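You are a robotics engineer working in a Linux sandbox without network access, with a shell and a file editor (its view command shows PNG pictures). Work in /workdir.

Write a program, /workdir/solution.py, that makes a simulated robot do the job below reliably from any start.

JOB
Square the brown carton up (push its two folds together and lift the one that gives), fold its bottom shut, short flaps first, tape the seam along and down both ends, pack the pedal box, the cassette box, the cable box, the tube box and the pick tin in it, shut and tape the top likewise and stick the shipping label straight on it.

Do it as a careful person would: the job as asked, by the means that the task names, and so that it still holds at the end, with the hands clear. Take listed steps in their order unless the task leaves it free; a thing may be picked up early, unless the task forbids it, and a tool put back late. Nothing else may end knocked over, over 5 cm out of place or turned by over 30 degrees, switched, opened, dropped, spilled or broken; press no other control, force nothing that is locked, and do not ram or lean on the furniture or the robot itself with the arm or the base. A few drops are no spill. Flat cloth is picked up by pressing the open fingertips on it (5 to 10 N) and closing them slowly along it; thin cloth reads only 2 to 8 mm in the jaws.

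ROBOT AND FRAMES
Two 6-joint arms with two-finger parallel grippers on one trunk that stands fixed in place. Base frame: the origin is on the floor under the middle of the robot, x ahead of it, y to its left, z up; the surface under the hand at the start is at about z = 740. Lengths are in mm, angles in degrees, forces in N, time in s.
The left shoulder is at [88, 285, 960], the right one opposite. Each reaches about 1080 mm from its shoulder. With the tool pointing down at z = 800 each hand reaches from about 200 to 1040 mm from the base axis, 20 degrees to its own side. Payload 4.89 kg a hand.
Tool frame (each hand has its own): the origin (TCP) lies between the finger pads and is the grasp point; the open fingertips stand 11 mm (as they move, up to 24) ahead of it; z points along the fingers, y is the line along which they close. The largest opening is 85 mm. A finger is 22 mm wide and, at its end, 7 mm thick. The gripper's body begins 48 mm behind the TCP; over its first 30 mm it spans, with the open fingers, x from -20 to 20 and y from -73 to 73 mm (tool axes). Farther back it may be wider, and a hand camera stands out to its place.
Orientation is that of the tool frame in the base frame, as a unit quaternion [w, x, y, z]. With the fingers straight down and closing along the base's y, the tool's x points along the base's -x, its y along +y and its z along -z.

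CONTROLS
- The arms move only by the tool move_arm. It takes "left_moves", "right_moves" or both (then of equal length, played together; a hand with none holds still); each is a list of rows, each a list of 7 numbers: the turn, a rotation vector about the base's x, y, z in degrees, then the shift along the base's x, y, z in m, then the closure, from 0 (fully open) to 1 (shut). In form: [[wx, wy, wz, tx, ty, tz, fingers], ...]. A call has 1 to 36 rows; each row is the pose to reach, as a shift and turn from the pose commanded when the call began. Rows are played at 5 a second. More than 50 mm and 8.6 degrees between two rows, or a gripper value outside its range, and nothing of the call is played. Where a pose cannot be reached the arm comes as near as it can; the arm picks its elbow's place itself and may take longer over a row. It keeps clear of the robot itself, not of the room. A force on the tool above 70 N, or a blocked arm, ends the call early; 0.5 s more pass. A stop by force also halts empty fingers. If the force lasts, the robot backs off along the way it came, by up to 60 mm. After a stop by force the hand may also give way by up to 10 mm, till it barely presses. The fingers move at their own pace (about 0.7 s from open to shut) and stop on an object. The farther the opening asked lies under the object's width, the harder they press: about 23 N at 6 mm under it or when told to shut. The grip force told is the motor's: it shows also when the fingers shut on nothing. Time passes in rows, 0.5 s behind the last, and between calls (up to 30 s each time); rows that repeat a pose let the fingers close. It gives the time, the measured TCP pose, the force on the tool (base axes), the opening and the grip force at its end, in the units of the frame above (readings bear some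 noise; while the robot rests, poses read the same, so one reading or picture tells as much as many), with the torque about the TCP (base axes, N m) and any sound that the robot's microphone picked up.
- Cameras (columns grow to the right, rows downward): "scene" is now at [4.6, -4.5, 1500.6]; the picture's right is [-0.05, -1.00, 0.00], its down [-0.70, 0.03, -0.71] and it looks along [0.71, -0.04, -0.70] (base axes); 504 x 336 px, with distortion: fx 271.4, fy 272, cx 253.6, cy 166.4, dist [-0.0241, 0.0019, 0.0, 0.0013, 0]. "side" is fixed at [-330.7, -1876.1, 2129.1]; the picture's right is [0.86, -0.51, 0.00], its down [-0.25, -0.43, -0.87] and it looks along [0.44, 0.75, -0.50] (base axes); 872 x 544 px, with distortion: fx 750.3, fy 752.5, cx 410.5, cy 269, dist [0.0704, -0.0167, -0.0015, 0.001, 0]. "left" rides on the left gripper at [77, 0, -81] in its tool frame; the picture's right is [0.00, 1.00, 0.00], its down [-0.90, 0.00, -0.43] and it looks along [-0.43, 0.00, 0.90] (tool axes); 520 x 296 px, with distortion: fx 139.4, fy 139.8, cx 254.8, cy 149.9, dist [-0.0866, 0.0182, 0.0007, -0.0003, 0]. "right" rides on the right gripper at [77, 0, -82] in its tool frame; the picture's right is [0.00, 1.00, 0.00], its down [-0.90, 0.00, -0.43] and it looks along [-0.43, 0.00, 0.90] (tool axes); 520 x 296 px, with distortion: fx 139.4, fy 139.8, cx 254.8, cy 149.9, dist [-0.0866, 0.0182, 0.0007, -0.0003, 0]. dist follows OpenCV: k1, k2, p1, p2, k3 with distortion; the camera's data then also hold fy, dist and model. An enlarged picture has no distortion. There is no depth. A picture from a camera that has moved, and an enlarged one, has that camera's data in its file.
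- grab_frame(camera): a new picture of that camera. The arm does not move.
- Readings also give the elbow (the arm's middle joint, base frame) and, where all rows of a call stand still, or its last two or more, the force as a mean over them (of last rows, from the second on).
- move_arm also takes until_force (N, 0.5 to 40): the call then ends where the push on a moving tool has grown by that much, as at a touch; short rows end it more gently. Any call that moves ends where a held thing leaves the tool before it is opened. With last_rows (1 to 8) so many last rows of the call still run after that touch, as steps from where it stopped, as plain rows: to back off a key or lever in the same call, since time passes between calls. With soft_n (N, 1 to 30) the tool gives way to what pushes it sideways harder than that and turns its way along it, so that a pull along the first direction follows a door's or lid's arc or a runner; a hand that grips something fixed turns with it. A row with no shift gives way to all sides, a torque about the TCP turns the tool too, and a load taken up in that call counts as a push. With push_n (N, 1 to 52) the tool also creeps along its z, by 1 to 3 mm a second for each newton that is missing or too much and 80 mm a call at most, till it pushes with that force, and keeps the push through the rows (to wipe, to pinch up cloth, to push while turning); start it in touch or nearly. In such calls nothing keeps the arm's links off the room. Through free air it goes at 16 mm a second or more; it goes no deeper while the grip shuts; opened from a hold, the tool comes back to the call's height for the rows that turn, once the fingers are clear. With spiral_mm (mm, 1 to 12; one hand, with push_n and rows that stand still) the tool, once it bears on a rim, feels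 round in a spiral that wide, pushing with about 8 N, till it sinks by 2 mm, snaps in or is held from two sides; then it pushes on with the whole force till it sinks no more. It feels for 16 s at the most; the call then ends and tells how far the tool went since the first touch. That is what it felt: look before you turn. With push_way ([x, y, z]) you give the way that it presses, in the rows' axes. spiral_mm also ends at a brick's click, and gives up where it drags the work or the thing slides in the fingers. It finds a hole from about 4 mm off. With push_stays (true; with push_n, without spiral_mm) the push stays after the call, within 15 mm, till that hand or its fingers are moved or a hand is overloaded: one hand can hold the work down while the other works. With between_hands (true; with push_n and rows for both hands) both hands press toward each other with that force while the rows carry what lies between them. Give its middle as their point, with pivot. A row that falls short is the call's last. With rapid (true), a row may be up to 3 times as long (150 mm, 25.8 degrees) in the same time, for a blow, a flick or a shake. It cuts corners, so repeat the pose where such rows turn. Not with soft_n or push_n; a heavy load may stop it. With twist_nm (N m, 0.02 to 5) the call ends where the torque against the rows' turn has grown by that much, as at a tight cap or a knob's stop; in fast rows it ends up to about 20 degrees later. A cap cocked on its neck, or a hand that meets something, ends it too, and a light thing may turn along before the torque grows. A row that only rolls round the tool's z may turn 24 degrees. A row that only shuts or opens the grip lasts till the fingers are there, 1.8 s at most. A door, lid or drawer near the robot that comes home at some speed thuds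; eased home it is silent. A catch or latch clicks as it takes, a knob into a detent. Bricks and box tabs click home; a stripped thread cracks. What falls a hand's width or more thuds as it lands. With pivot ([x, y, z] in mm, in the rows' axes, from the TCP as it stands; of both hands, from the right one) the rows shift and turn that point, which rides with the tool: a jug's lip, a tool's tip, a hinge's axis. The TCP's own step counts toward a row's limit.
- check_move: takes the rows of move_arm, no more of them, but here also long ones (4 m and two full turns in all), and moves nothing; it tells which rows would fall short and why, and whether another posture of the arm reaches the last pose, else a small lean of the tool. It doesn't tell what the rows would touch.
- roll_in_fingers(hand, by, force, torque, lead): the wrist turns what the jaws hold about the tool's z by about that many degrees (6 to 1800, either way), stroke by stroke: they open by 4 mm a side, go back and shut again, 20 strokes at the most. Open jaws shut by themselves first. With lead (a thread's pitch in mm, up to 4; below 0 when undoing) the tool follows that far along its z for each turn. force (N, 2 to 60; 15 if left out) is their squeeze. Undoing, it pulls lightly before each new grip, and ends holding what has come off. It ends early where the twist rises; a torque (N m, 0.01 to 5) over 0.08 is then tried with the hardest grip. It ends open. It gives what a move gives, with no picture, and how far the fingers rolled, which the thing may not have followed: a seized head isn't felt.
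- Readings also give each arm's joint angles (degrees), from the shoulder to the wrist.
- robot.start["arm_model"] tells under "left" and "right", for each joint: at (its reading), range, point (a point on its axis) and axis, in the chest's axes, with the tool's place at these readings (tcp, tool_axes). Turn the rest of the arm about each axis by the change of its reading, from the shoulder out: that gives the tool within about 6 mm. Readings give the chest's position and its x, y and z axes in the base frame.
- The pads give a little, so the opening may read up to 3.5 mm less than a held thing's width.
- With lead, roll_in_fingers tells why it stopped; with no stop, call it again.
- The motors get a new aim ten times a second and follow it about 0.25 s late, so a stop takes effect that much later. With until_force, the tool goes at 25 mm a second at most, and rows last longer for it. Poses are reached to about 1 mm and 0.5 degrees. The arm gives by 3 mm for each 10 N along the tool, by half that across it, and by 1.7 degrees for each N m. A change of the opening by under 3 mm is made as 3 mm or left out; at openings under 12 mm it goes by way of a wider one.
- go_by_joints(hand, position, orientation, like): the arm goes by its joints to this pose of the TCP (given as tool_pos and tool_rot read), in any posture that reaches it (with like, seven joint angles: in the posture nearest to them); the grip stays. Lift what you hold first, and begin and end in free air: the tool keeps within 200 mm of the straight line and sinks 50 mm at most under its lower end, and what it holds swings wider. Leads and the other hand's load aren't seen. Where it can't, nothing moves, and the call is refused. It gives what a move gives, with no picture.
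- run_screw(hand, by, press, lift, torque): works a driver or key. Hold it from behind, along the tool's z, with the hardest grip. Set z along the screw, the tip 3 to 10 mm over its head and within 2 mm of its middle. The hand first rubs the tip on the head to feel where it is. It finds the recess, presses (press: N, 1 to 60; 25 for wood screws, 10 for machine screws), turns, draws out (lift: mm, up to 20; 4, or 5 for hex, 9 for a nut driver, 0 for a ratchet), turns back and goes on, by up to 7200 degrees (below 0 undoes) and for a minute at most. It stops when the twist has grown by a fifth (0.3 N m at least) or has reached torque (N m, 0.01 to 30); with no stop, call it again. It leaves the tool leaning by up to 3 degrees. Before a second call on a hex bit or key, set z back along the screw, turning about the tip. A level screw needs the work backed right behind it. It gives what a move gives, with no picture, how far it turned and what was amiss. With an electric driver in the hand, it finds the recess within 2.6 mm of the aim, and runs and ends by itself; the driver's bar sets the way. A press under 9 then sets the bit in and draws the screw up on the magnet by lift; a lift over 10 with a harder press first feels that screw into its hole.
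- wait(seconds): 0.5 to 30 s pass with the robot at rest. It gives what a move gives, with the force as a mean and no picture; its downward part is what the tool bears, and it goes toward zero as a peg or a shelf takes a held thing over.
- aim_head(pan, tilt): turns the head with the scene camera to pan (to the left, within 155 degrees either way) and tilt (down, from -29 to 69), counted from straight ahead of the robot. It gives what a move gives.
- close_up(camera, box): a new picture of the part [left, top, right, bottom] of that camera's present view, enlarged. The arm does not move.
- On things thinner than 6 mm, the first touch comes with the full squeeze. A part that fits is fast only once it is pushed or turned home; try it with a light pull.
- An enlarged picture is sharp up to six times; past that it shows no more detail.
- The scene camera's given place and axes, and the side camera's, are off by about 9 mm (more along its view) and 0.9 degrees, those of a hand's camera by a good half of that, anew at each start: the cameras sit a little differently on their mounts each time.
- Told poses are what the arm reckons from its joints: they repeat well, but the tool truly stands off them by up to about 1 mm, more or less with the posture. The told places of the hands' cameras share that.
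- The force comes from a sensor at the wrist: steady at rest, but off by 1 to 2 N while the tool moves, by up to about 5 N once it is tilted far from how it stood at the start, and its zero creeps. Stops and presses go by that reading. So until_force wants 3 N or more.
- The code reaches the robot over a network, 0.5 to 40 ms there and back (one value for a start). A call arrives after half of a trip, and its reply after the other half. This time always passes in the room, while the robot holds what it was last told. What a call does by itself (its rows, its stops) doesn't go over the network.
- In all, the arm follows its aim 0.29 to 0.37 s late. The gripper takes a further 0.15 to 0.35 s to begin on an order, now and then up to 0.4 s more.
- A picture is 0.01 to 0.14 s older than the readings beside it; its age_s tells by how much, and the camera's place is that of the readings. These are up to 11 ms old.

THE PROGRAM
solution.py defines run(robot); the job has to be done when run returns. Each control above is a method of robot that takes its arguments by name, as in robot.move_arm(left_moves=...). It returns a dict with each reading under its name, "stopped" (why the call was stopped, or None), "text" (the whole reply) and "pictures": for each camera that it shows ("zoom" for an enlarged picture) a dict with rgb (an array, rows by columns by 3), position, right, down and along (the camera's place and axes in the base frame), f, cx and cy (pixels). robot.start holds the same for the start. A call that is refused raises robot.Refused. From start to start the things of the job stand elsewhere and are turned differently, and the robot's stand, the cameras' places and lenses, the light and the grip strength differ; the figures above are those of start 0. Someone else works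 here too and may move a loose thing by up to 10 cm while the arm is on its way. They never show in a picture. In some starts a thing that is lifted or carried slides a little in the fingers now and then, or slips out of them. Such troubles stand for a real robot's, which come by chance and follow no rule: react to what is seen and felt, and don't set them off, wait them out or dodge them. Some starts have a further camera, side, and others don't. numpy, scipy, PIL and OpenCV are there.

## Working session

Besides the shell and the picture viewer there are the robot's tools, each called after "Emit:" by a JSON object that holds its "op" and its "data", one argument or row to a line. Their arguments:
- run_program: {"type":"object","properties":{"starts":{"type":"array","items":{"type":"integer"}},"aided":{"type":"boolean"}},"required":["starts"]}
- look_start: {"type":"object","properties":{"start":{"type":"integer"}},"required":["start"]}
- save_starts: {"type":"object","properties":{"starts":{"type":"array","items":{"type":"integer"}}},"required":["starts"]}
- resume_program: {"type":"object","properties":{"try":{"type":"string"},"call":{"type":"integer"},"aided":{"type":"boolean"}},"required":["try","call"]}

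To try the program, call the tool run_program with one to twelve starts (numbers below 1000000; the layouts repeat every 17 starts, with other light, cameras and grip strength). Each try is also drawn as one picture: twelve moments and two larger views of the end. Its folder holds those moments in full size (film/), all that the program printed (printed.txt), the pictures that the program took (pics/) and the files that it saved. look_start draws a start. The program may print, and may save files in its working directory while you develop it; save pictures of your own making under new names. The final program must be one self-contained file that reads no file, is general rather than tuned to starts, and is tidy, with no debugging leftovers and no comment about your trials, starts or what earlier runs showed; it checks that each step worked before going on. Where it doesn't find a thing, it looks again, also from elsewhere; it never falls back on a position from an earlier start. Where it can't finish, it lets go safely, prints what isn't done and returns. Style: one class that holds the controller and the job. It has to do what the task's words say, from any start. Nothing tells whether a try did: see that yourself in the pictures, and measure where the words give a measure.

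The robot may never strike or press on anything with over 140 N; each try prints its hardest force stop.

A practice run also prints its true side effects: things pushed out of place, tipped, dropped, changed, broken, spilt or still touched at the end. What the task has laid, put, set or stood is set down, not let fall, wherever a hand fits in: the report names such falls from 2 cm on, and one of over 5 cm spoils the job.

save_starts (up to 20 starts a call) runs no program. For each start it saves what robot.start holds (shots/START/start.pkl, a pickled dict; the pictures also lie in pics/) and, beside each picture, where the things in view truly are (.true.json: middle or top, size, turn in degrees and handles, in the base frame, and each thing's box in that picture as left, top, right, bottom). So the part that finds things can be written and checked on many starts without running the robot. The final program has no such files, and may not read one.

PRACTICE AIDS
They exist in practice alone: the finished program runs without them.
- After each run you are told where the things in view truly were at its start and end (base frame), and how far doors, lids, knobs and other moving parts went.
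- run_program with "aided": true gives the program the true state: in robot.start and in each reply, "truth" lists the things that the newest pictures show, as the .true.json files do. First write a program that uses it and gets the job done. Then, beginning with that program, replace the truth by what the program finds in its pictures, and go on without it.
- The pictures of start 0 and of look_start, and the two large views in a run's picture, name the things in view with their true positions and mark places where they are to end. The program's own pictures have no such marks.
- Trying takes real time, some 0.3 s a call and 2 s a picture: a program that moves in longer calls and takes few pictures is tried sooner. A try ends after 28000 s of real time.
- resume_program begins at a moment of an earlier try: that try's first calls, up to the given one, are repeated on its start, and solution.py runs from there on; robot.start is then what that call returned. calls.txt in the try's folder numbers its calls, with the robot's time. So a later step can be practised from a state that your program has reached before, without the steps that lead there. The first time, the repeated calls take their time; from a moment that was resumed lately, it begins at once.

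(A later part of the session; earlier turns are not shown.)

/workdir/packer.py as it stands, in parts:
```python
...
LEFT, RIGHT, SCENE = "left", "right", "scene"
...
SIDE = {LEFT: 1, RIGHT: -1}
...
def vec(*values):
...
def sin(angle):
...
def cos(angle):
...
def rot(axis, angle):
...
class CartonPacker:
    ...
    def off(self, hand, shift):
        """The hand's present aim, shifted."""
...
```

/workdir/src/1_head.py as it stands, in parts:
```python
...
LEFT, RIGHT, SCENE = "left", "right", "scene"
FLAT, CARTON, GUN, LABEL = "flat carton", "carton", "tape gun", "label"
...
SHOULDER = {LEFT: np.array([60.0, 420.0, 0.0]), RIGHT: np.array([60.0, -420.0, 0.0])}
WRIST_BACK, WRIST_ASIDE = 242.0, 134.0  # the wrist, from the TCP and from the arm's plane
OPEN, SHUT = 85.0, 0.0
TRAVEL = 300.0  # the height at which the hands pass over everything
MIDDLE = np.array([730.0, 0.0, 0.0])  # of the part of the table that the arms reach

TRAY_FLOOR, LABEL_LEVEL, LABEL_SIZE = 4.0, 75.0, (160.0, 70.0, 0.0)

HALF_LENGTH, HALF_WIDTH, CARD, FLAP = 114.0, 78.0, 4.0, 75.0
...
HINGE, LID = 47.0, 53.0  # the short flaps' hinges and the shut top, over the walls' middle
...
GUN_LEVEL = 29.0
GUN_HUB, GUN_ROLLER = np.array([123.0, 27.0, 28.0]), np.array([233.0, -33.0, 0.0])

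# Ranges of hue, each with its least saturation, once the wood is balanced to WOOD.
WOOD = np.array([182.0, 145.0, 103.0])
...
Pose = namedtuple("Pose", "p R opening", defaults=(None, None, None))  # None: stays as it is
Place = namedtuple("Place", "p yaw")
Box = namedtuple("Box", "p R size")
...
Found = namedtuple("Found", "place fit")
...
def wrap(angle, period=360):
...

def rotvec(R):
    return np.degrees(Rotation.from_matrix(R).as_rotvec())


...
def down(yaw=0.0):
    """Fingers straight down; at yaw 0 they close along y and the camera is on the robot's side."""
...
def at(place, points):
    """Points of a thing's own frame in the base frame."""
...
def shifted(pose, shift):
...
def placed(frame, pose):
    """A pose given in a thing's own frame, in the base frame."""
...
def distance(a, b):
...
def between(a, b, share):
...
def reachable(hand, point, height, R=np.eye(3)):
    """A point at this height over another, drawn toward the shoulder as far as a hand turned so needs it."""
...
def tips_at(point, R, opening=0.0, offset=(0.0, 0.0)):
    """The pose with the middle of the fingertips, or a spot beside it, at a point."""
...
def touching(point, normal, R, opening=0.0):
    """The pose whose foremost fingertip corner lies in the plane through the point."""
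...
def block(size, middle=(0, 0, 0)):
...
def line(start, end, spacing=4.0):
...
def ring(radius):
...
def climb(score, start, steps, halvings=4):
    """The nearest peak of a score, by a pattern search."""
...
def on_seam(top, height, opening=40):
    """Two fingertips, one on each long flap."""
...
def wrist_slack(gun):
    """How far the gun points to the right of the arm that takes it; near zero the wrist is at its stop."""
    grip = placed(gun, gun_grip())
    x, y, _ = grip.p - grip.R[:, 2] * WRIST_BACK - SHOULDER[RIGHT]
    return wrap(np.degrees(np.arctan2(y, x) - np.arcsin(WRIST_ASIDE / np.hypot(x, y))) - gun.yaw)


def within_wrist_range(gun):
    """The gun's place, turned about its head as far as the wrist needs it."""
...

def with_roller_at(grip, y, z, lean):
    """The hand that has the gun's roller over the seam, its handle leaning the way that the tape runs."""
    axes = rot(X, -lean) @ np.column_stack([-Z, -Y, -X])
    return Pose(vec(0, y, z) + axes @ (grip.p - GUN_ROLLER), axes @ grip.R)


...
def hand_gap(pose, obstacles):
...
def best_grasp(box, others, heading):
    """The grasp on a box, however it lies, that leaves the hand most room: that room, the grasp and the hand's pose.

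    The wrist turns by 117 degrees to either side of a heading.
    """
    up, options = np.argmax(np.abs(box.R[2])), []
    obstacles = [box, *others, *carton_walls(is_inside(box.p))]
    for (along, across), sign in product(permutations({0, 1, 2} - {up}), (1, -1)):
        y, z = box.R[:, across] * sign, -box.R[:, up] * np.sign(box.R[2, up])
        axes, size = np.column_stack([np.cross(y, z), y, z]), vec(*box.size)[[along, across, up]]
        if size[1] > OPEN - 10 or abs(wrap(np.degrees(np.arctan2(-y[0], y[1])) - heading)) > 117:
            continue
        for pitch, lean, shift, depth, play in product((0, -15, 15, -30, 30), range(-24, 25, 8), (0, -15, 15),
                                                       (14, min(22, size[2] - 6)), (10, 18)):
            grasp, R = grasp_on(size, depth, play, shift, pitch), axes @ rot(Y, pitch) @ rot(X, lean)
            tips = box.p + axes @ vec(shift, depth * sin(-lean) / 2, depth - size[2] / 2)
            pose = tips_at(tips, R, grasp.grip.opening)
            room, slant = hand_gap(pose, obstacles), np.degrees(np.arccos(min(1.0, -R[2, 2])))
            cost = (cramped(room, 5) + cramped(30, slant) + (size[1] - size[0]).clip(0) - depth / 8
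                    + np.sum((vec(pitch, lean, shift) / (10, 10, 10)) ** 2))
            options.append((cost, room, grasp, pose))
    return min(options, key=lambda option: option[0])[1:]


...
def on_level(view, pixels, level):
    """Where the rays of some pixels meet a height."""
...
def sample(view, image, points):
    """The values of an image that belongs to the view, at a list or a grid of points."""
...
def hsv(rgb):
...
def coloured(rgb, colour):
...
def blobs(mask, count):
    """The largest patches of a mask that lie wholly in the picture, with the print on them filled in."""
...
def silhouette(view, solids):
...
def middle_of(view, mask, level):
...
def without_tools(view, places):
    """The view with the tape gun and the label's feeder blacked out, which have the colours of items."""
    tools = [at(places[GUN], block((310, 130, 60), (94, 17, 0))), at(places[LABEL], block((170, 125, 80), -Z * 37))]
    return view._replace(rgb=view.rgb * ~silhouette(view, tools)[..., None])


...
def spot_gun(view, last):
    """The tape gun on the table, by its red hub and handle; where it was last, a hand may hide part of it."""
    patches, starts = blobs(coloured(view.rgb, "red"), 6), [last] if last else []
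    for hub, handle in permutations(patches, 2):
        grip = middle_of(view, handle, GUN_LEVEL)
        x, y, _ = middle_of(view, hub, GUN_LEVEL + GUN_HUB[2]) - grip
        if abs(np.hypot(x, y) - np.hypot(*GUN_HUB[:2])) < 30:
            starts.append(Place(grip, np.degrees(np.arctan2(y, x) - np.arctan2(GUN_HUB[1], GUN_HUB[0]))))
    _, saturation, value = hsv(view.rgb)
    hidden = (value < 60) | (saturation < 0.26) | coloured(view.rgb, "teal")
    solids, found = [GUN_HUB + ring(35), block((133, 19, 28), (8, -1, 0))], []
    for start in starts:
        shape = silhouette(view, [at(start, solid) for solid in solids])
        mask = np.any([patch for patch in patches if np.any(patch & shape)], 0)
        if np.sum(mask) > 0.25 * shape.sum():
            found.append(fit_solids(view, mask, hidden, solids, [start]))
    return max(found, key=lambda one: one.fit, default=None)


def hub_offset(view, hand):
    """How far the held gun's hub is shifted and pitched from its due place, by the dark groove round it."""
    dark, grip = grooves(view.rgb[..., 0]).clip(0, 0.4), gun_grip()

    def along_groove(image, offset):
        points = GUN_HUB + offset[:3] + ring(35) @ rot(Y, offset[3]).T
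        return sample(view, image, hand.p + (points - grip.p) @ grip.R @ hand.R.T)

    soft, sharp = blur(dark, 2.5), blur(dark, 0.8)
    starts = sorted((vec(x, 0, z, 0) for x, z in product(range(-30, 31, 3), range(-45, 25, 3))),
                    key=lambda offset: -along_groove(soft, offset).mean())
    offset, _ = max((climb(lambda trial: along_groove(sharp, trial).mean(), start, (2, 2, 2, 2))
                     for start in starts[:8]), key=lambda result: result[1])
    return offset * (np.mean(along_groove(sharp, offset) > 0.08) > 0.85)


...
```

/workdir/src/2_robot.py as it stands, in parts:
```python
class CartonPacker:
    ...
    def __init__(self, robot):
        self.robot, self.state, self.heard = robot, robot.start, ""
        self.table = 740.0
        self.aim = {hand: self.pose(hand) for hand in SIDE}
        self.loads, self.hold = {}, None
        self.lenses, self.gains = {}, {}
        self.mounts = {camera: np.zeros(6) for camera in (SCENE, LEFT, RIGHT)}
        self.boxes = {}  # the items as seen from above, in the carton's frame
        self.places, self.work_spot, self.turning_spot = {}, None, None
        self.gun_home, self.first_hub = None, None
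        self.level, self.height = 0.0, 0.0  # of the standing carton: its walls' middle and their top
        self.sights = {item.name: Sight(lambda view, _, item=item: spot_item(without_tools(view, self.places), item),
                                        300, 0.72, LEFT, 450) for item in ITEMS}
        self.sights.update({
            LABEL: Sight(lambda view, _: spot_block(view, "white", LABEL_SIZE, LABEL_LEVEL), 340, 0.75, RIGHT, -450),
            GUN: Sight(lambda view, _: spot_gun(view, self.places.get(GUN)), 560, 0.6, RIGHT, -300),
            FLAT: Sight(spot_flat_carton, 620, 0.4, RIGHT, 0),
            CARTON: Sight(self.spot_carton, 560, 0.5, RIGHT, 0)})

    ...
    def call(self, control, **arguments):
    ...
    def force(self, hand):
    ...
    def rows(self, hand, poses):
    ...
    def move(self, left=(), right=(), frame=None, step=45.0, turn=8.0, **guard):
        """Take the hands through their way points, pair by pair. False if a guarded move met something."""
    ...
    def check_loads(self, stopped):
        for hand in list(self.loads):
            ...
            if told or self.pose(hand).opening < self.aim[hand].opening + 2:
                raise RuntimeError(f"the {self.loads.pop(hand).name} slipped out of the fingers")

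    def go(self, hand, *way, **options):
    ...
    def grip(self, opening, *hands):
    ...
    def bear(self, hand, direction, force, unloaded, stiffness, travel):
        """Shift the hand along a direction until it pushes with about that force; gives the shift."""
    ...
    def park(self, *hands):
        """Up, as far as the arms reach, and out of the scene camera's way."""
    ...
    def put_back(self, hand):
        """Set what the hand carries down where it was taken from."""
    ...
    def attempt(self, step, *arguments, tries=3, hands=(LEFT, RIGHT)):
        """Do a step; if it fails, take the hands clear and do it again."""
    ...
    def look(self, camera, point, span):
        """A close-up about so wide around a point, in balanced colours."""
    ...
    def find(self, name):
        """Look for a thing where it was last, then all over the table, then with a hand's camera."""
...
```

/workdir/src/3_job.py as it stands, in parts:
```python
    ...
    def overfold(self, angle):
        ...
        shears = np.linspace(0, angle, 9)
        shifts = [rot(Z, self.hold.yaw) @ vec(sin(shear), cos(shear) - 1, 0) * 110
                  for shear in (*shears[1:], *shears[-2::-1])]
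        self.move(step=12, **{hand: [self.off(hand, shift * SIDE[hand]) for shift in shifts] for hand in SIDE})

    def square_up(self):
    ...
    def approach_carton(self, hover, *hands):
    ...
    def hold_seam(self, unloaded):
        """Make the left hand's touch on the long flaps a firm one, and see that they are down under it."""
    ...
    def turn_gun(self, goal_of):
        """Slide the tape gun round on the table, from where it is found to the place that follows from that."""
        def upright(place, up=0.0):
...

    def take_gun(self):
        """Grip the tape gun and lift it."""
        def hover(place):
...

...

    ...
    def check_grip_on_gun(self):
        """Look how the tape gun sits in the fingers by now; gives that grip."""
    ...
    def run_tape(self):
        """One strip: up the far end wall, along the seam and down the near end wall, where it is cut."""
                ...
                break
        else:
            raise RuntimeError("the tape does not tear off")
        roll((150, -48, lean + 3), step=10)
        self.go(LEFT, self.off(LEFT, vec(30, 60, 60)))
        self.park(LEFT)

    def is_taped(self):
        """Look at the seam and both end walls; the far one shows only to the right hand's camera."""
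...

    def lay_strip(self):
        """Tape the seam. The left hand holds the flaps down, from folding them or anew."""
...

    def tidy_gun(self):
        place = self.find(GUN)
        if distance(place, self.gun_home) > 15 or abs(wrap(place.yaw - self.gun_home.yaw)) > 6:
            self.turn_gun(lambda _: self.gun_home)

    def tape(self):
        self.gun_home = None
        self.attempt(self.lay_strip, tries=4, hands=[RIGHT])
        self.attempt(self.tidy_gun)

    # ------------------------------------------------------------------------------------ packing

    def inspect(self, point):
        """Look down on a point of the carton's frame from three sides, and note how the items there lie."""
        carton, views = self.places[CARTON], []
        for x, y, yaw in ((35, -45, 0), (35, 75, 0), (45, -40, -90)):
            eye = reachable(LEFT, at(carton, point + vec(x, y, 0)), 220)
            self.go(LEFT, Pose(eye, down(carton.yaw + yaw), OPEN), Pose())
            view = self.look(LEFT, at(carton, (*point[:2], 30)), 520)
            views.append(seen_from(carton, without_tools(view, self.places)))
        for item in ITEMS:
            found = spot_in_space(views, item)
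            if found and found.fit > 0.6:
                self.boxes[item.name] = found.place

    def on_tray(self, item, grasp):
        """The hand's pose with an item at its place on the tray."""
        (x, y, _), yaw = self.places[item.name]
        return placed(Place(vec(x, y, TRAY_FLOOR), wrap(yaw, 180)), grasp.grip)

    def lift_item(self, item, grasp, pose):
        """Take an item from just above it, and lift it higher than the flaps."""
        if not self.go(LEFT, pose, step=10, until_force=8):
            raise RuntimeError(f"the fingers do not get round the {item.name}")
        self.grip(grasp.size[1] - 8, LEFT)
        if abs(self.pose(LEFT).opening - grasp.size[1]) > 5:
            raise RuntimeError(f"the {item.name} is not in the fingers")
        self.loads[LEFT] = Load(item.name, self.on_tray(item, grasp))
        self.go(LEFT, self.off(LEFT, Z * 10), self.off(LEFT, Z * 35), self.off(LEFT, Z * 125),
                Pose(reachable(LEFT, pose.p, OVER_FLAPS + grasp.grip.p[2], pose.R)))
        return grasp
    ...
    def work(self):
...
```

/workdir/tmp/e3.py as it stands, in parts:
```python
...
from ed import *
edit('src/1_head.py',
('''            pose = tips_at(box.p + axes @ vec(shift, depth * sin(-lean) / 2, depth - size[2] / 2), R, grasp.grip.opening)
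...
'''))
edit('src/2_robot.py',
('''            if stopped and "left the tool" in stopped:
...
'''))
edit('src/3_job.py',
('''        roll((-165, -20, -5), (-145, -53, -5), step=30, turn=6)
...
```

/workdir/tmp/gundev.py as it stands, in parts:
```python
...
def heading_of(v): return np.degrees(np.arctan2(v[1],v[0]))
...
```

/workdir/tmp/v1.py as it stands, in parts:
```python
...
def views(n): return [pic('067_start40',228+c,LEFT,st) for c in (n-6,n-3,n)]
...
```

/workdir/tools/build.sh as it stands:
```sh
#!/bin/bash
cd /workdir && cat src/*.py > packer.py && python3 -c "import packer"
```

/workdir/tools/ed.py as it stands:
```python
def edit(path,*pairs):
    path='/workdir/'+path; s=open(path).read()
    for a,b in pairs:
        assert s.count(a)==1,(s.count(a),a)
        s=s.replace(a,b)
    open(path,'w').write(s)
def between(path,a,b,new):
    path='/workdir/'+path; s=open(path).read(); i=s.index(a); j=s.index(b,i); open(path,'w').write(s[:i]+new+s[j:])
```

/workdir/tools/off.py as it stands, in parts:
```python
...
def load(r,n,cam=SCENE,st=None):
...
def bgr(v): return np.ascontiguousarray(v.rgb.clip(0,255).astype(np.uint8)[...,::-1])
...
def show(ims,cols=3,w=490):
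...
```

```bash
cd /workdir && cat tools/off.py && python3 - <<'E'
from tools.ed import *
edit('src/3_job.py',("""        shifts = [rot(Z, self.hold.yaw) @ vec(sin(shear), cos(shear) - 1, 0) * 110
                  for shear in (*shears[1:], *shears[-2::-1])]
        self.move(step=12, **{hand: [self.off(hand, shift * SIDE[hand]) for shift in shifts] for hand in SIDE})
""","""        self.move(step=12, **{hand: [self.off(hand, vec(sin(shear) * across, (cos(shear) - 1) * 110 * SIDE[hand], 0))
                                     for shear in (*shears[1:], *shears[-2::-1])]
                              for hand, across in ((LEFT, 70), (RIGHT, -150))})
"""))
E
sh tools/build.sh && python3 tools/dry.py "range(17)"
```

```text
import sys,json,pickle,glob,os; sys.path[:0]=['/workdir','/workdir/tools']
from packer import *
import packer
from mont import mont
np.set_printoptions(precision=1,suppress=True,linewidth=200)
def rundir(r): return glob.glob(f'/workdir/runs/{r}*')[0]
def state(r,k=0): return pickle.load(open(f'{rundir(r)}/state{k}.pkl','rb'))
def load(r,n,cam=SCENE,st=None):
    st=st or state(r); f=glob.glob(f'{rundir(r)}/pics/{int(n):03d}_*.png')[0]; j=json.load(open(f[:-4]+'.json'))
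    rgb=cv2.imread(f)[...,::-1].astype(np.float32)*st['gains'].get(cam,1)
    v=View(rgb.astype(np.float32),vec(*j['position'])-Z*st['table'],np.column_stack([j[a] for a in('right','down','along')]),j['f'],vec(j['cx'],j['cy']))
    return remounted(v,st['mounts'][cam])
def bgr(v): return np.ascontiguousarray(v.rgb.clip(0,255).astype(np.uint8)[...,::-1])
def dots(im,v,pts,c=(0,255,0)):
    for p in project(v,np.reshape(pts,(-1,3))): cv2.circle(im,(int(p[0]*8),int(p[1]*8)),6,c,-1,cv2.LINE_AA,3)
    return im
def show(ims,cols=3,w=490):
    if os.path.exists('/workdir/tmp/m.png'): os.remove('/workdir/tmp/m.png')
    mont([cv2.resize(i,(w,int(i.shape[0]*w/i.shape[1])),interpolation=cv2.INTER_AREA) for i in ims],'/workdir/tmp/m.png',cols)
def picmap(r):
    """call number -> picture number"""
    d=rundir(r); fs=[int(os.path.basename(f)[:3]) for f in sorted(glob.glob(d+'/pics/*.png'))]; fs=[f for f in fs if f]
    cs=[int(l.split()[0]) for l in open(d+'/calls.txt') if 'close_up' in l or 'grab_frame' in l]
    return dict(zip(cs[::-1],fs[::-1]))
def pic(r,call,cam=SCENE,st=None): return load(r,picmap(r)[call],cam,st)
def logged(r,word): return [int(l[1:l.index(']')]) for l in open(rundir(r)+('/notes.txt' if os.path.exists(rundir(r)+'/notes.txt') else '/printed.txt')) if l.startswith('[') and word in l]
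0 turn [705.  -5.] work [705. -15.] t 575 | turn_upright/set_down r gun 7; pick/lift_item l cassette box 8
1 turn [705. -15.] work [705. -15.] t 614 | turn_upright/set_down r gun 8; pick/lift_item l cassette box 8
2 turn [705.  15.] work [705. -10.] t 560 | open_carton/push_folds r gun 9; turn_upright/set_down r gun 0; bring_to_work/seize r gun 8; pick/lift_item l cassette box 8
3 turn [705. -15.] work [705. -15.] t 615 | turn_upright/set_down r gun 8; pick/lift_item l cassette box 8
4 turn [705. -15.] work [705. -15.] t 608 | pick/lift_item l cassette box 8
5 turn [705. -15.] work [705. -15.] t 561 | pick/lift_item l cassette box 8
6 turn [705. -15.] work [705. -15.] t 613 | open_carton/push_folds r gun 1; turn_upright/set_down r gun 8; pick/lift_item l cassette box 8
7 turn [705. -30.] work [705. -15.] t 613 | open_carton/push_folds l tube box 3; open_carton/push_folds r gun 5; turn_upright/set_down r gun 8; pick/lift_item l cassette box 8
8 turn [705. -15.] work [705. -15.] t 625 | pick/lift_item l cassette box 8
9 turn [700.  55.] work [690.  10.] t 562 | run_tape/roll armgap 29; turn_upright/set_down r gun -1; bring_to_work/seize r gun 5; bring_to_work/set_down r gun 4; turn_upright/bring_to_work r gun 8; pick/lift_item l cassette box 8
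10 turn [705.  20.] work [700.  -5.] t 612 | turn_upright/set_down r gun 8; pick/lift_item l cassette box 8
11 turn [705. -15.] work [705. -15.] t 614 | open_carton/push_folds l pedal box 2; pick/lift_item l cassette box 8
12 turn [705. -10.] work [705. -15.] t 617 | turn_upright/set_down r gun 8; pick/lift_item l cassette box 8
13 turn [705. -15.] work [705. -15.] t 613 | pick/lift_item l cassette box 9
14 turn [705.  25.] work [695.   0.] t 641 | turn_upright/set_down r gun 8; pick/lift_item l cassette box 8
15 turn [705. -15.] work [705. -15.] t 577 | turn_upright/set_down r gun 2; pick/lift_item l cassette box 8
16 turn [705. -15.] work [705. -15.] t 573 | pick/lift_item l cassette box 8
```

```bash
cd /workdir && rm -f tmp/m.png && python3 - <<'E'
import sys; sys.path[:0]=['.','tools']
from off import *
import pickle
D=pickle.load(open('runs/083_start45/gun.pkl','rb'))
for vs,g,*_ in D: print(g.p.round(), g.R.round(2).tolist(), [v.rgb.shape for v in vs])
show([v.rgb for d in (D[0],D[2]) for v in d[0]],4,370)
E
```

```text
[ 684. -332.   29.] [[1.0, 0.08, 0.0], [-0.08, 1.0, -0.0], [-0.0, 0.0, 1.0]] [(332, 504, 3), (295, 520, 3), (295, 520, 3), (295, 520, 3)]
[ 673. -302.   29.] [[0.9, 0.44, -0.0], [-0.44, 0.9, 0.0], [0.0, 0.0, 1.0]] [(332, 504, 3), (295, 520, 3), (295, 520, 3), (295, 520, 3)]
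[980. -39.  21.] [[0.33, -0.94, 0.04], [-0.94, -0.33, -0.06], [0.07, -0.02, -1.0]] [(332, 504, 3), (295, 520, 3), (295, 520, 3), (295, 520, 3)]
```

View /workdir/tmp/m.png

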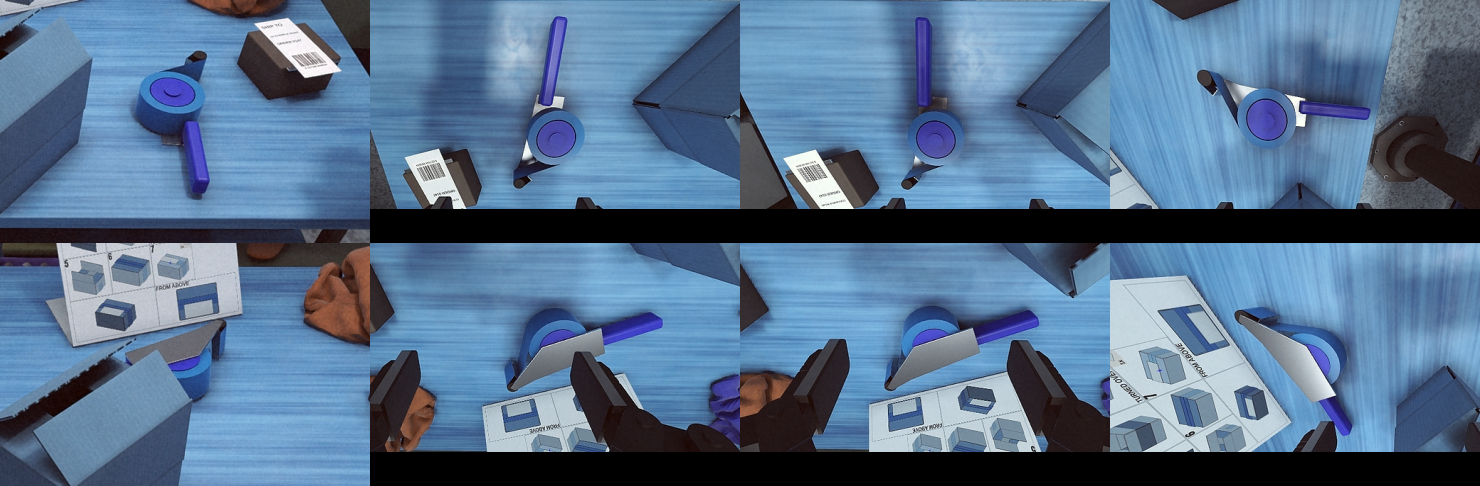

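```bash
cd /workdir && rm -f tmp/m.png && python3 - <<'E'
import sys; sys.path[:0]=['.','tools']
from off import *
import pickle
D=pickle.load(open('runs/083_start45/gun.pkl','rb'))
ims=[]
for d,k,z in ((2,3,-28),(2,1,-28),(0,3,28),(0,3,-27)):
    vs,g,*_=D[d]; v=vs[k]._replace(rgb=vs[k].rgb.astype(np.float32))
    xs=np.arange(-80,270,.5); ys=np.arange(100,-70,-.5)
    P=np.stack(np.broadcast_arrays(xs[None],ys[:,None],z*1.),-1)
    im=np.ascontiguousarray(sample(v,v.rgb,g.p+P@g.R.T)[...,::-1].clip(0,255).astype(np.uint8))
    for x in range(-50,270,50): cv2.line(im,(int((x+80)*2),0),(int((x+80)*2),340),(0,255,0),1); cv2.putText(im,str(x),(int((x+80)*2)+2,12),0,.4,(0,0,0))
    for y in (-50,0,50): cv2.line(im,(0,(100-y)*2),(700,(100-y)*2),(0,255,0),1); cv2.putText(im,str(y),(2,(100-y)*2-2),0,.4,(0,0,0))
    ims.append(im)
show(ims,2,700)
E
```

```text
(no output)
```

View /workdir/tmp/m.png

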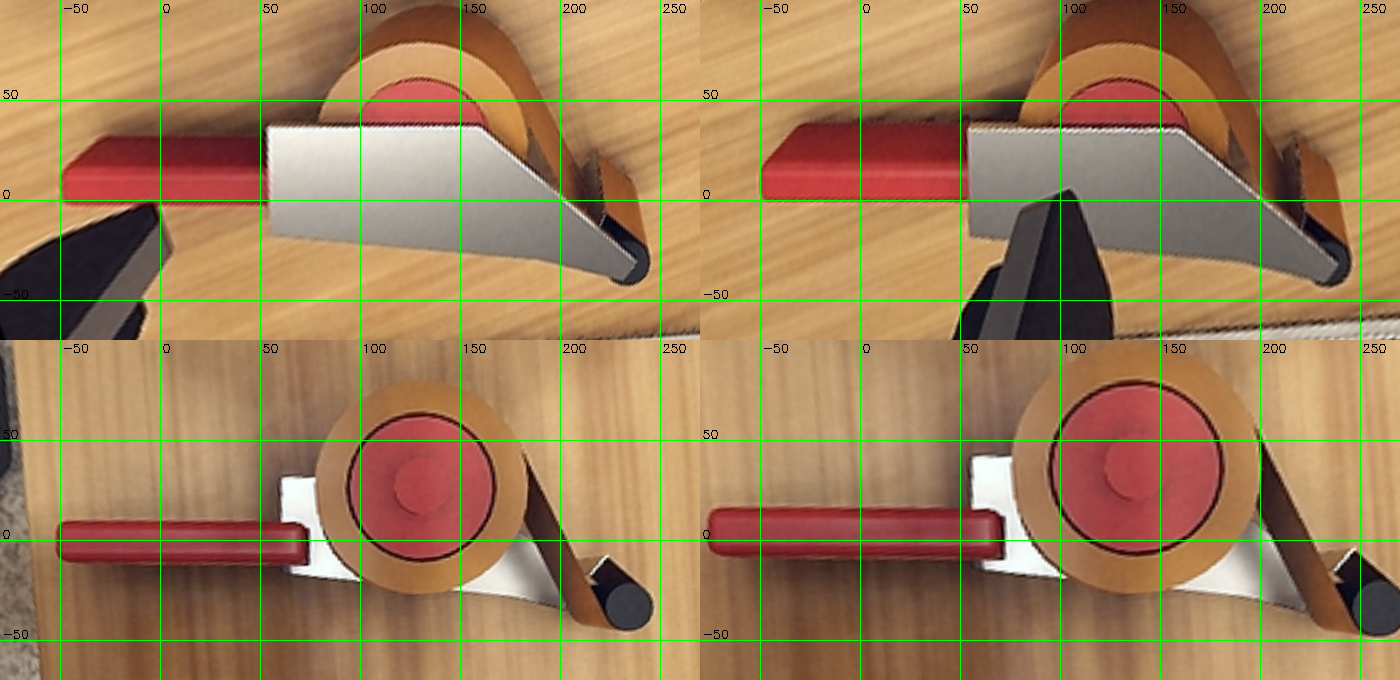

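```bash
cd /workdir && python3 - <<'E'
from tools.ed import *
edit('src/1_head.py',
("""GUN_HUB, GUN_ROLLER = np.array([123.0, 27.0, 28.0]), np.array([233.0, -33.0, 0.0])
""","""GUN_HUB, GUN_ROLLER = np.array([123.0, 27.0, 28.0]), np.array([233.0, -33.0, 0.0])
GUN_PLATE = np.array([(54, -18, -28), (54, 37, -28), (160, 37, -28), (238, -33, -28), (230, -41, -28)])
"""),
("""def hub_offset(view, hand):""",'''def red_of_gun(view, gun):
    """Where a view shows the tape gun's handle and hub; from below, its plate covers part of them."""
    side = np.sign((view.origin - gun.p) @ gun.R[:, 2])
    handle, hub, plate = (silhouette(view, [gun.p + solid @ gun.R.T]) for solid in (
        block((128, 19, 29), (9, 0, 0)), ring(35) + (129, 27, 24 * side), GUN_PLATE))
    return (handle | hub) & ~plate if side < 0 else handle | hub


def spot_fallen_gun(views):
    """The tape gun, however it lies, by its red parts in several views; the last one is from above."""
    patches = [[(middle_of(view, patch, GUN_LEVEL), patch) for patch in blobs(coloured(view.rgb, "red"), 6)]
               for view in views]
    seen, found = [hsv(view.rgb)[2] > 45 for view in views], []
    for middle, handle in patches[-1][:4]:
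        masks = [np.any([np.zeros_like(free), *(patch for other, patch in some if np.linalg.norm(other - middle) < 170)],
                        0) for free, some in zip(seen, patches)]
        spread = on_level(views[-1], np.argwhere(handle)[:, ::-1], GUN_LEVEL) - middle
        x, y, _ = np.linalg.eigh(spread.T @ spread)[1][:, -1]

        def gun_at(state):
            return Box(state[:3], rot(Z, state[3]) @ rot(Y, state[4]) @ rot(X, state[5]), None)

        def overlap(state):
            shapes = [red_of_gun(view, gun_at(state)) for view in views]
            return np.mean([np.count_nonzero(shape & mask) / (1 + np.count_nonzero(shape & free | mask))
                            for shape, mask, free in zip(shapes, masks, seen)])

        starts = [vec(*middle, np.degrees(np.arctan2(y, x)) + turn, 0, roll)
                  for turn, roll in product((0, 180), range(0, 360, 90))]
        rough = [climb(overlap, start, (10, 10, 10, 8, 8, 20), 0) for start in sorted(starts, key=overlap)[-4:]]
        state, fit = climb(overlap, max(rough, key=lambda result: result[1])[0], (4, 4, 4, 3, 3, 8), 2)
        found.append(Found(gun_at(state), fit))
    return max(found, key=lambda one: one.fit, default=None)


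def hub_offset(view, hand):'''))
E
sh tools/build.sh; cat > tools/gunfit.py <<'E'
import sys,time; sys.path[:0]=['/workdir','/workdir/tools']
from off import *
def test(f,pics=None):
    for i,(vs,g,*_) in enumerate(pickle.load(open(f,'rb'))):
        vs=[v._replace(rgb=v.rgb.astype(np.float32)) for v in vs]; t=time.time(); r=spot_fallen_gun(vs); b=r and r.place
        print(f[5:16],i,g and (g.p,100*g.R[2]),'|',r and (round(r.fit,2),g and ((b.p-g.p)@g.R,rotvec(g.R.T@b.R))),f'{time.time()-t:.0f}s')
        if pics is not None and (i in pics):
            ims=[]
            for v in vs:
                im=bgr(v)
                if b: cv2.drawContours(im,cv2.findContours(red_of_gun(v,b).astype(np.uint8),0,1)[0],-1,(0,255,0),1)
                ims.append(im)
            yield ims
if __name__=='__main__':
    ims=[]
    for a in sys.argv[1:]:
        r,*p=a.split(':'); ims+=sum(test(glob.glob(f'runs/{r}*/gun.pkl')[0],p and eval('['+p[0]+']')),[])
    if ims: show(ims,4,370)
E
python3 tools/gunfit.py 083
```

```text
083_start45 0 (array([ 684. , -332. ,   29.2]), array([ -0.,   0., 100.])) | (np.float64(0.91), (array([-0.6,  1.5,  0.8]), array([-0. , -0. , -0.4]))) 1s
083_start45 1 (array([ 673. , -302. ,   29.2]), array([  0.,   0., 100.])) | (np.float64(0.9), (array([-1.9,  1. ,  1.8]), array([-0. ,  0. , -1.2]))) 1s
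083_start45 2 (array([980. , -39. ,  21.2]), array([  6.8,  -1.7, -99.8])) | (np.float64(0.69), (array([-0.9,  4.6, -7.9]), array([-0.9, -3.1, -2.8]))) 1s
```

```bash
cd /workdir && python3 - <<'E'
import sys; sys.path[:0]=['.','tools']
from off import *
D=pickle.load(open('runs/083_start45/gun.pkl','rb'))
for vs,g,*_ in D:
    vs=[v._replace(rgb=v.rgb.astype(np.float32)) for v in vs[1:]]; r=spot_fallen_gun(vs); b=r.place
    print(round(r.fit,2),(b.p-g.p)@g.R,rotvec(g.R.T@b.R),[v.origin for v in vs])
E
python3 tools/gunfit.py 083:2 >/dev/null
```

```text
0.93 [0.4 1.6 2.8] [ 2.  -0.8 -0.3] [array([ 717.4, -398.5,  375.1]), array([ 717.5, -258.5,  375.5]), array([ 768.8, -367.6,  375.1])]
0.93 [-1.   1.5  3.8] [ 2.  -1.5 -1.2] [array([ 704.2, -395.9,  375.1]), array([ 704.2, -256. ,  374.6]), array([ 754.9, -365.2,  375.7])]
0.86 [-0.9  4.6 -7.9] [-0.9 -3.1 -2.8] [array([ 774.7, -284.5,  373.8]), array([ 749.1, -179.2,  374.3]), array([ 835.6, -273.9,  374.2])]
```

View /workdir/tmp/m.png

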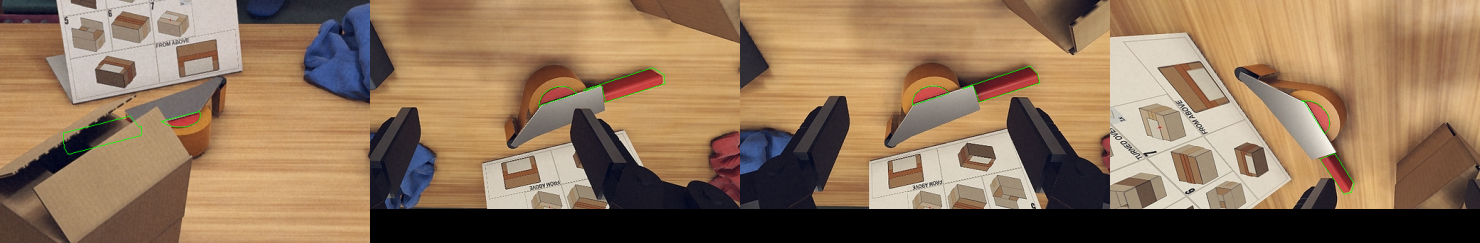

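```bash
cd /workdir && python3 - <<'E'
from tools.ed import *
edit('src/1_head.py',
("""GUN_PLATE = np.array([(54, -18, -28), (54, 37, -28), (160, 37, -28), (238, -33, -28), (230, -41, -28)])
""","""GUN_ROLL, GUN_HANDLE = np.array([129.0, 27.0, 0.0]), ((128, 19, 29), (9, 0, 0))
GUN_PLATE = np.array([(54, -18, -28), (54, 37, -28), (160, 37, -28), (238, -33, -28), (230, -41, -28)])
"""),
("""def rotvec(R):""","""def heading_of(vector):
    return np.degrees(np.arctan2(vector[1], vector[0]))


def unit(vector):
    return vector / np.linalg.norm(vector)


def rotvec(R):"""),
("""    x, y, _ = grip.p - grip.R[:, 2] * WRIST_BACK - SHOULDER[RIGHT]
    return wrap(np.degrees(np.arctan2(y, x) - np.arcsin(WRIST_ASIDE / np.hypot(x, y))) - gun.yaw)
""","""    wrist = grip.p - grip.R[:, 2] * WRIST_BACK - SHOULDER[RIGHT]
    return wrap(heading_of(wrist) - np.degrees(np.arcsin(WRIST_ASIDE / np.hypot(*wrist[:2]))) - gun.yaw)
"""),
("abs(wrap(np.degrees(np.arctan2(-y[0], y[1])) - heading)) > 117","abs(wrap(heading_of(y) - 90 - heading)) > 117"),
("""        x, y, _ = middle_of(view, hub, GUN_LEVEL + GUN_HUB[2]) - grip
        if abs(np.hypot(x, y) - np.hypot(*GUN_HUB[:2])) < 30:
            starts.append(Place(grip, np.degrees(np.arctan2(y, x) - np.arctan2(GUN_HUB[1], GUN_HUB[0]))))
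""","""        ahead = middle_of(view, hub, GUN_LEVEL + GUN_HUB[2]) - grip
        if abs(np.hypot(*ahead[:2]) - np.hypot(*GUN_HUB[:2])) < 30:
            starts.append(Place(grip, heading_of(ahead) - heading_of(GUN_HUB)))
"""),
("""def with_roller_at(""",'''def swinging_way(gun, goal, lean, facing):
    """Poses that take the fallen gun by its handle's end, so that it hangs nose down, and lay it down upright."""
    flipped, end = gun.R[2, 2] < 0, gun.p - gun.R[:, 0] * 26 - Z * 2
    first, last = (wrap(yaw + facing - 20) + 20 - facing for yaw in (heading_of(gun.R[:, 0]), goal.yaw + 180 * flipped))

    def astride(point, yaw, back):
        return tips_at(point, rot(Z, yaw) @ rot(Y, -back) @ down(facing), 22)._replace(opening=8)

    def aloft(point, yaw, back, height=350):
        pose = astride(point, yaw, back)
        return pose._replace(p=reachable(RIGHT, pose.p, height + 20, pose.R))

    def laying(angle):
        back = min(1, angle / 65) * 38 - 48 if flipped else 48
        return astride(at(goal, (-25 + 285 * (1 - cos(angle)), 0, 268 * sin(angle) + 2)), last, back)

    ahead = rot(Z, first) @ X
    return [astride(end, first, lean), astride(end + ahead * 25 + Z * 130, first, lean),
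            aloft(end + ahead * 70, first, lean, 260), aloft(end + ahead * 70, first, 48),
            aloft(vec(end[0], min(end[1], -230), 0), first, 35),
            *(aloft(goal.p, yaw, 22) for yaw in np.linspace(first, last, 5)),
            shifted(laying(65), rot(Z, goal.yaw) @ vec(-60, 0, 50)), *map(laying, (65, 50, 35, 20, 8, 0))]


def with_roller_at('''),
("""    handle, hub, plate = (silhouette(view, [gun.p + solid @ gun.R.T]) for solid in (
        block((128, 19, 29), (9, 0, 0)), ring(35) + (129, 27, 24 * side), GUN_PLATE))
""","""    handle, hub, plate = (silhouette(view, [gun.p + solid @ gun.R.T])
                          for solid in (block(*GUN_HANDLE), GUN_ROLL + ring(35) + Z * 24 * side, GUN_PLATE))
"""),
("""    seen, found = [hsv(view.rgb)[2] > 45 for view in views], []
    for middle, handle in patches[-1][:4]:
        masks = [np.any([np.zeros_like(free), *(patch for other, patch in some if np.linalg.norm(other - middle) < 170)],
                        0) for free, some in zip(seen, patches)]
        spread = on_level(views[-1], np.argwhere(handle)[:, ::-1], GUN_LEVEL) - middle
        x, y, _ = np.linalg.eigh(spread.T @ spread)[1][:, -1]
""","""    hull = np.vstack([block(*GUN_HANDLE), GUN_PLATE, *(GUN_ROLL + ring(53) + Z * z for z in (-25, 25))])
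    seen, found = [hsv(view.rgb)[2] > 45 for view in views], []
    for middle, handle in patches[-1][:4]:
        masks = [np.any([patch for other, patch in some if np.linalg.norm(other - middle) < 170], 0)
                 for some in patches]
        spread = on_level(views[-1], np.argwhere(handle)[:, ::-1], GUN_LEVEL) - middle
        heading = heading_of(np.linalg.eigh(spread.T @ spread)[1][:, -1])
"""),
("""            shapes = [red_of_gun(view, gun_at(state)) for view in views]
            return np.mean([np.count_nonzero(shape & mask) / (1 + np.count_nonzero(shape & free | mask))
                            for shape, mask, free in zip(shapes, masks, seen)])

        starts = [vec(*middle, np.degrees(np.arctan2(y, x)) + turn, 0, roll)
                  for turn, roll in product((0, 180), range(0, 360, 90))]
""","""            gun = gun_at(state)
            shapes, lowest = [red_of_gun(view, gun) for view in views], gun.p[2] + np.min(hull @ gun.R[2])
            return np.mean([np.count_nonzero(shape & mask) / (1 + np.count_nonzero(shape & free | mask))
                            for shape, mask, free in zip(shapes, masks, seen)]) - min(abs(lowest), 20) / 250

        starts = [vec(*middle, heading + turn, 0, roll) for turn, roll in product((0, 180), range(0, 360, 90))]
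"""))
edit('src/2_robot.py',
("self.gun_home, self.first_hub = None, None","self.gun_home, self.first_hub, self.tape_cut = None, None, False"),
("self.loads, self.hold = {}, None","self.loads, self.hold, self.fallen = {}, None, set()"),
("""                raise RuntimeError(f"the {self.loads.pop(hand).name} slipped out of the fingers")
""","""                self.fallen.add(self.loads[hand].name)
                raise RuntimeError(f"the {self.loads.pop(hand).name} slipped out of the fingers")

    def in_reach(self, hand, way):
        return "every row is in reach" in self.call("check_move", **{hand + "_moves": self.rows(hand, way)})["text"]
"""))
edit('src/3_job.py',
("""    def take_gun(self):""",'''    def tidy_gun(self):
        self.recover_gun()
        place = self.find(GUN)
        if distance(place, self.gun_home) > 15 or abs(wrap(place.yaw - self.gun_home.yaw)) > 6:
            self.turn_gun(lambda _: self.gun_home)

    def locate_gun(self):
        """Look at the fallen tape gun from several sides; gives how it lies."""
        carton, view = self.places[CARTON], self.look(SCENE, MIDDLE, 1300)
        glimpses = [middle_of(view, patch, GUN_LEVEL) for patch in blobs(coloured(view.rgb, "red"), 6)]
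        glimpses.sort(key=lambda point: np.linalg.norm(point - self.gun_home.p))
        for point in (*glimpses[:2], carton.p + X * 220, *glimpses[2:], carton.p):
            if point[1] > carton.p[1] - 190:
                self.park(LEFT)
            views = [self.look(SCENE, point, 700)]
            for x, y, yaw in ((30, -70, 0), (30, 70, 0), (0, 40, 90)):
                self.go(RIGHT, Pose(reachable(RIGHT, point + vec(x, y, 0), TRAVEL), down(yaw), OPEN), Pose())
                views.append(self.look(RIGHT, point, 760))
            found = spot_fallen_gun(views)
            if found and found.fit > 0.55:
                return found.place
        raise RuntimeError("the tape gun is nowhere to be seen")

    def can_take(self, way):
        """Whether the right hand has room at the start of a way, and reaches all of it."""
        carton, label, height = self.places[CARTON], self.places[LABEL], self.level + HINGE + FLAP
        obstacles = [Box(carton.p + Z * height / 2, rot(Z, carton.yaw), (2 * HALF_WIDTH, 2 * HALF_LENGTH, height)),
                     Box(label.p - Z * 37, rot(Z, label.yaw), FEEDER_SIZE)]
        return hand_gap(way[0]._replace(opening=45), obstacles) > 2 and self.in_reach(RIGHT, descent(way[0]) + way)

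    def grip_handle(self, grip):
        self.go(RIGHT, *descent(grip), Pose())
        if not self.go(RIGHT, grip._replace(opening=45), step=15, until_force=10):
            raise RuntimeError("the fingers do not get round the tape gun's handle")
        self.grip(8, RIGHT)
        if not 12 < self.pose(RIGHT).opening < 36:
            raise RuntimeError("the tape gun's handle is not in the fingers")

    def topple_gun(self, gun):
        """Tip the tape gun over from its edge onto its plate; False if the hand cannot get at it."""
        frame = Place(gun.p + gun.R[:, 0] * 25, heading_of(gun.R[:, 0]))
        tilt = rot(X, 42 * np.sign(gun.R[:, 2] @ rot(Z, frame.yaw) @ Y))
        for facing in (0, 180):
            way = [placed(frame, tips_at(Z * (max(-10, 5 - frame.p[2]) + up), R @ down(facing), 28))._replace(opening=8)
                   for up, R in ((0, np.eye(3)), (12, tilt))]
            if self.can_take(way):
                self.grip_handle(way[0])
                self.go(RIGHT, way[1], turn=5)
                self.grip(65, RIGHT)
                return self.go(RIGHT, self.off(RIGHT, -way[1].R[:, 2] * 70), step=12)
        return False

    def swing_gun(self, gun):
        """Lift the tape gun and lay it down upright where it belongs; False if the hand cannot get at it."""
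        for lean, facing in product((48, 24, 0, -24), (0, 180)):
            way = swinging_way(gun, within_wrist_range(self.gun_home), lean, facing)
            if self.can_take(way):
                self.grip_handle(way[0])
                self.go(RIGHT, *way, step=15, turn=6)
                self.grip(45, RIGHT)
                return self.go(RIGHT, self.off(RIGHT, Z * 100))
        return False

    def drag_gun(self, gun):
        """Draw the tape gun a little toward its place and away from the carton, with a fingertip on its roll."""
        roll = gun.p + gun.R @ GUN_ROLL
        away, outward = ((roll - point) * vec(1, 1, 0) for point in (self.places[CARTON].p, SHOULDER[RIGHT]))
        way = unit(unit(at(self.gun_home, GUN_ROLL) - roll) * vec(1, 1, 0) + 220 * away / (away @ away)) * 90
        R = rot(Z, heading_of(outward)) @ rot(Y, -np.interp(np.linalg.norm(outward), (800, 1050), (0, 45))) @ down()
        top = touching(roll + Z * np.interp(abs(gun.R[2, 2]), (0, 1), (53, 28)), -Z, R)
        self.go(RIGHT, top._replace(p=reachable(RIGHT, top.p, TRAVEL - 40, R)), shifted(top, Z * 40), Pose())
        unloaded = self.force(RIGHT)
        self.go(RIGHT, shifted(top, -Z * 15), step=8, until_force=4)
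        self.bear(RIGHT, -Z, 12, unloaded, 2.0, 8)
        self.go(RIGHT, self.off(RIGHT, way), self.off(RIGHT, way + Z * 40), step=10)

    def recover_gun(self):
        """If the tape gun has fallen, bring it back to about where and how it lay."""
        for _ in range(8):
            if GUN not in self.fallen:
                return
            gun = self.locate_gun()
            place = Place(vec(*gun.p[:2], GUN_LEVEL), heading_of(gun.R[:, 0]))
            moved = np.linalg.norm(at(place, [-X * 55, GUN_ROLLER]) - at(self.gun_home, [-X * 55, GUN_ROLLER]), axis=1)
            if gun.R[2, 2] > 0.98 and max(moved) < 150:
                self.places[GUN] = place
                self.fallen.remove(GUN)
                self.park(RIGHT)
                self.tidy_gun()
            elif not (self.topple_gun if abs(gun.R[2, 1]) > 0.6 else self.swing_gun)(gun):
                self.drag_gun(gun)
            self.park(RIGHT)
        raise RuntimeError("the tape gun cannot be set right")

    def take_gun(self):'''),
("""            raise RuntimeError("the tape does not tear off")
""","""            raise RuntimeError("the tape does not tear off")
        self.tape_cut = True
"""),
("""        self.go(LEFT, self.off(LEFT, vec(30, 60, 60)))
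        self.park(LEFT)
""","""        self.go(LEFT, self.off(LEFT, vec(30, 60, 60)))
        self.park(LEFT)
"""))
between('src/3_job.py',"    def lay_strip(self):","    # ------------------------------------------------------------------------------------ packing",'''    def keep_flaps_down(self):
        """Put the left hand on the long flaps, unless it is still there from folding them."""
        if distance(self.aim[LEFT], placed(self.places[CARTON], on_seam(self.height, -6))) > 25:
            self.park(LEFT)
            carton = self.approach_carton(lambda seen: self.go(LEFT, on_seam(self.height, 110, 70), frame=seen), LEFT)
            unloaded = self.force(LEFT)
            self.go(LEFT, on_seam(self.height, 15, 70), on_seam(self.height, -3), frame=carton, step=10)
            self.hold_seam(unloaded)

    def lay_strip(self):
        """Tape the seam, put the tape gun down and look at the work."""
        self.recover_gun()
        if not self.tape_cut:
            self.keep_flaps_down()
            self.take_gun()
            self.run_tape()
            self.check_grip_on_gun()
            self.put_back(RIGHT)
        self.park(LEFT, RIGHT)
        self.tape_cut = False
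        if not self.is_taped():
            raise RuntimeError("the tape does not cover the seam and both ends")

    def tape(self):
        self.gun_home = None
        self.attempt(self.lay_strip, tries=6, hands=[RIGHT])
        self.attempt(self.tidy_gun)

''')
edit('src/1_head.py',
("TRAY_FLOOR, LABEL_LEVEL, LABEL_SIZE = 4.0, 75.0, (160.0, 70.0, 0.0)","TRAY_FLOOR, LABEL_LEVEL, LABEL_SIZE, FEEDER_SIZE = 4.0, 75.0, (160.0, 70.0, 0.0), (170.0, 125.0, 80.0)"),
("block((170, 125, 80), -Z * 37)","block(FEEDER_SIZE, -Z * 37)"),
("def swinging_way(",'''def descent(grip):
    """The right hand's way down to just over a grip on the gun's handle."""
    return [Pose(reachable(RIGHT, grip.p, TRAVEL - 30, grip.R), grip.R, 45), Pose(grip.p + Z * 60, grip.R, 45)]


def swinging_way('''))
E
sed -n '/def between/,/^$/p' tools/ed.py; sh tools/build.sh; grep -n "packing$" -B3 -A3 src/3_job.py; python3 tools/gunfit.py 083; grep -n "def check_move" -A8 tools/kin.py
```

```text
def between(path,a,b,new):
    path='/workdir/'+path; s=open(path).read(); i=s.index(a); j=s.index(b,i); open(path,'w').write(s[:i]+new+s[j:])
555-        self.attempt(self.lay_strip, tries=6, hands=[RIGHT])
556-        self.attempt(self.tidy_gun)
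557-
558:    # ------------------------------------------------------------------------------------ packing
559-
560-    def inspect(self, point):
561-        """Look down on a point of the carton's frame from three sides, and note how the items there lie."""
083_start45 0 (array([ 684. , -332. ,   29.2]), array([ -0.,   0., 100.])) | (np.float64(0.9), (array([-0.6,  1.5,  0.8]), array([ 2. , -0. , -0.4]))) 1s
083_start45 1 (array([ 673. , -302. ,   29.2]), array([  0.,   0., 100.])) | (np.float64(0.89), (array([-1.9,  1. ,  1.8]), array([ 0. ,  0.7, -1.2]))) 1s
083_start45 2 (array([980. , -39. ,  21.2]), array([  6.8,  -1.7, -99.8])) | (np.float64(0.69), (array([-1.9,  4.3, -8. ]), array([ 1.1, -4. , -3.4]))) 1sgrep: tools/kin.py: No such file or directory
```

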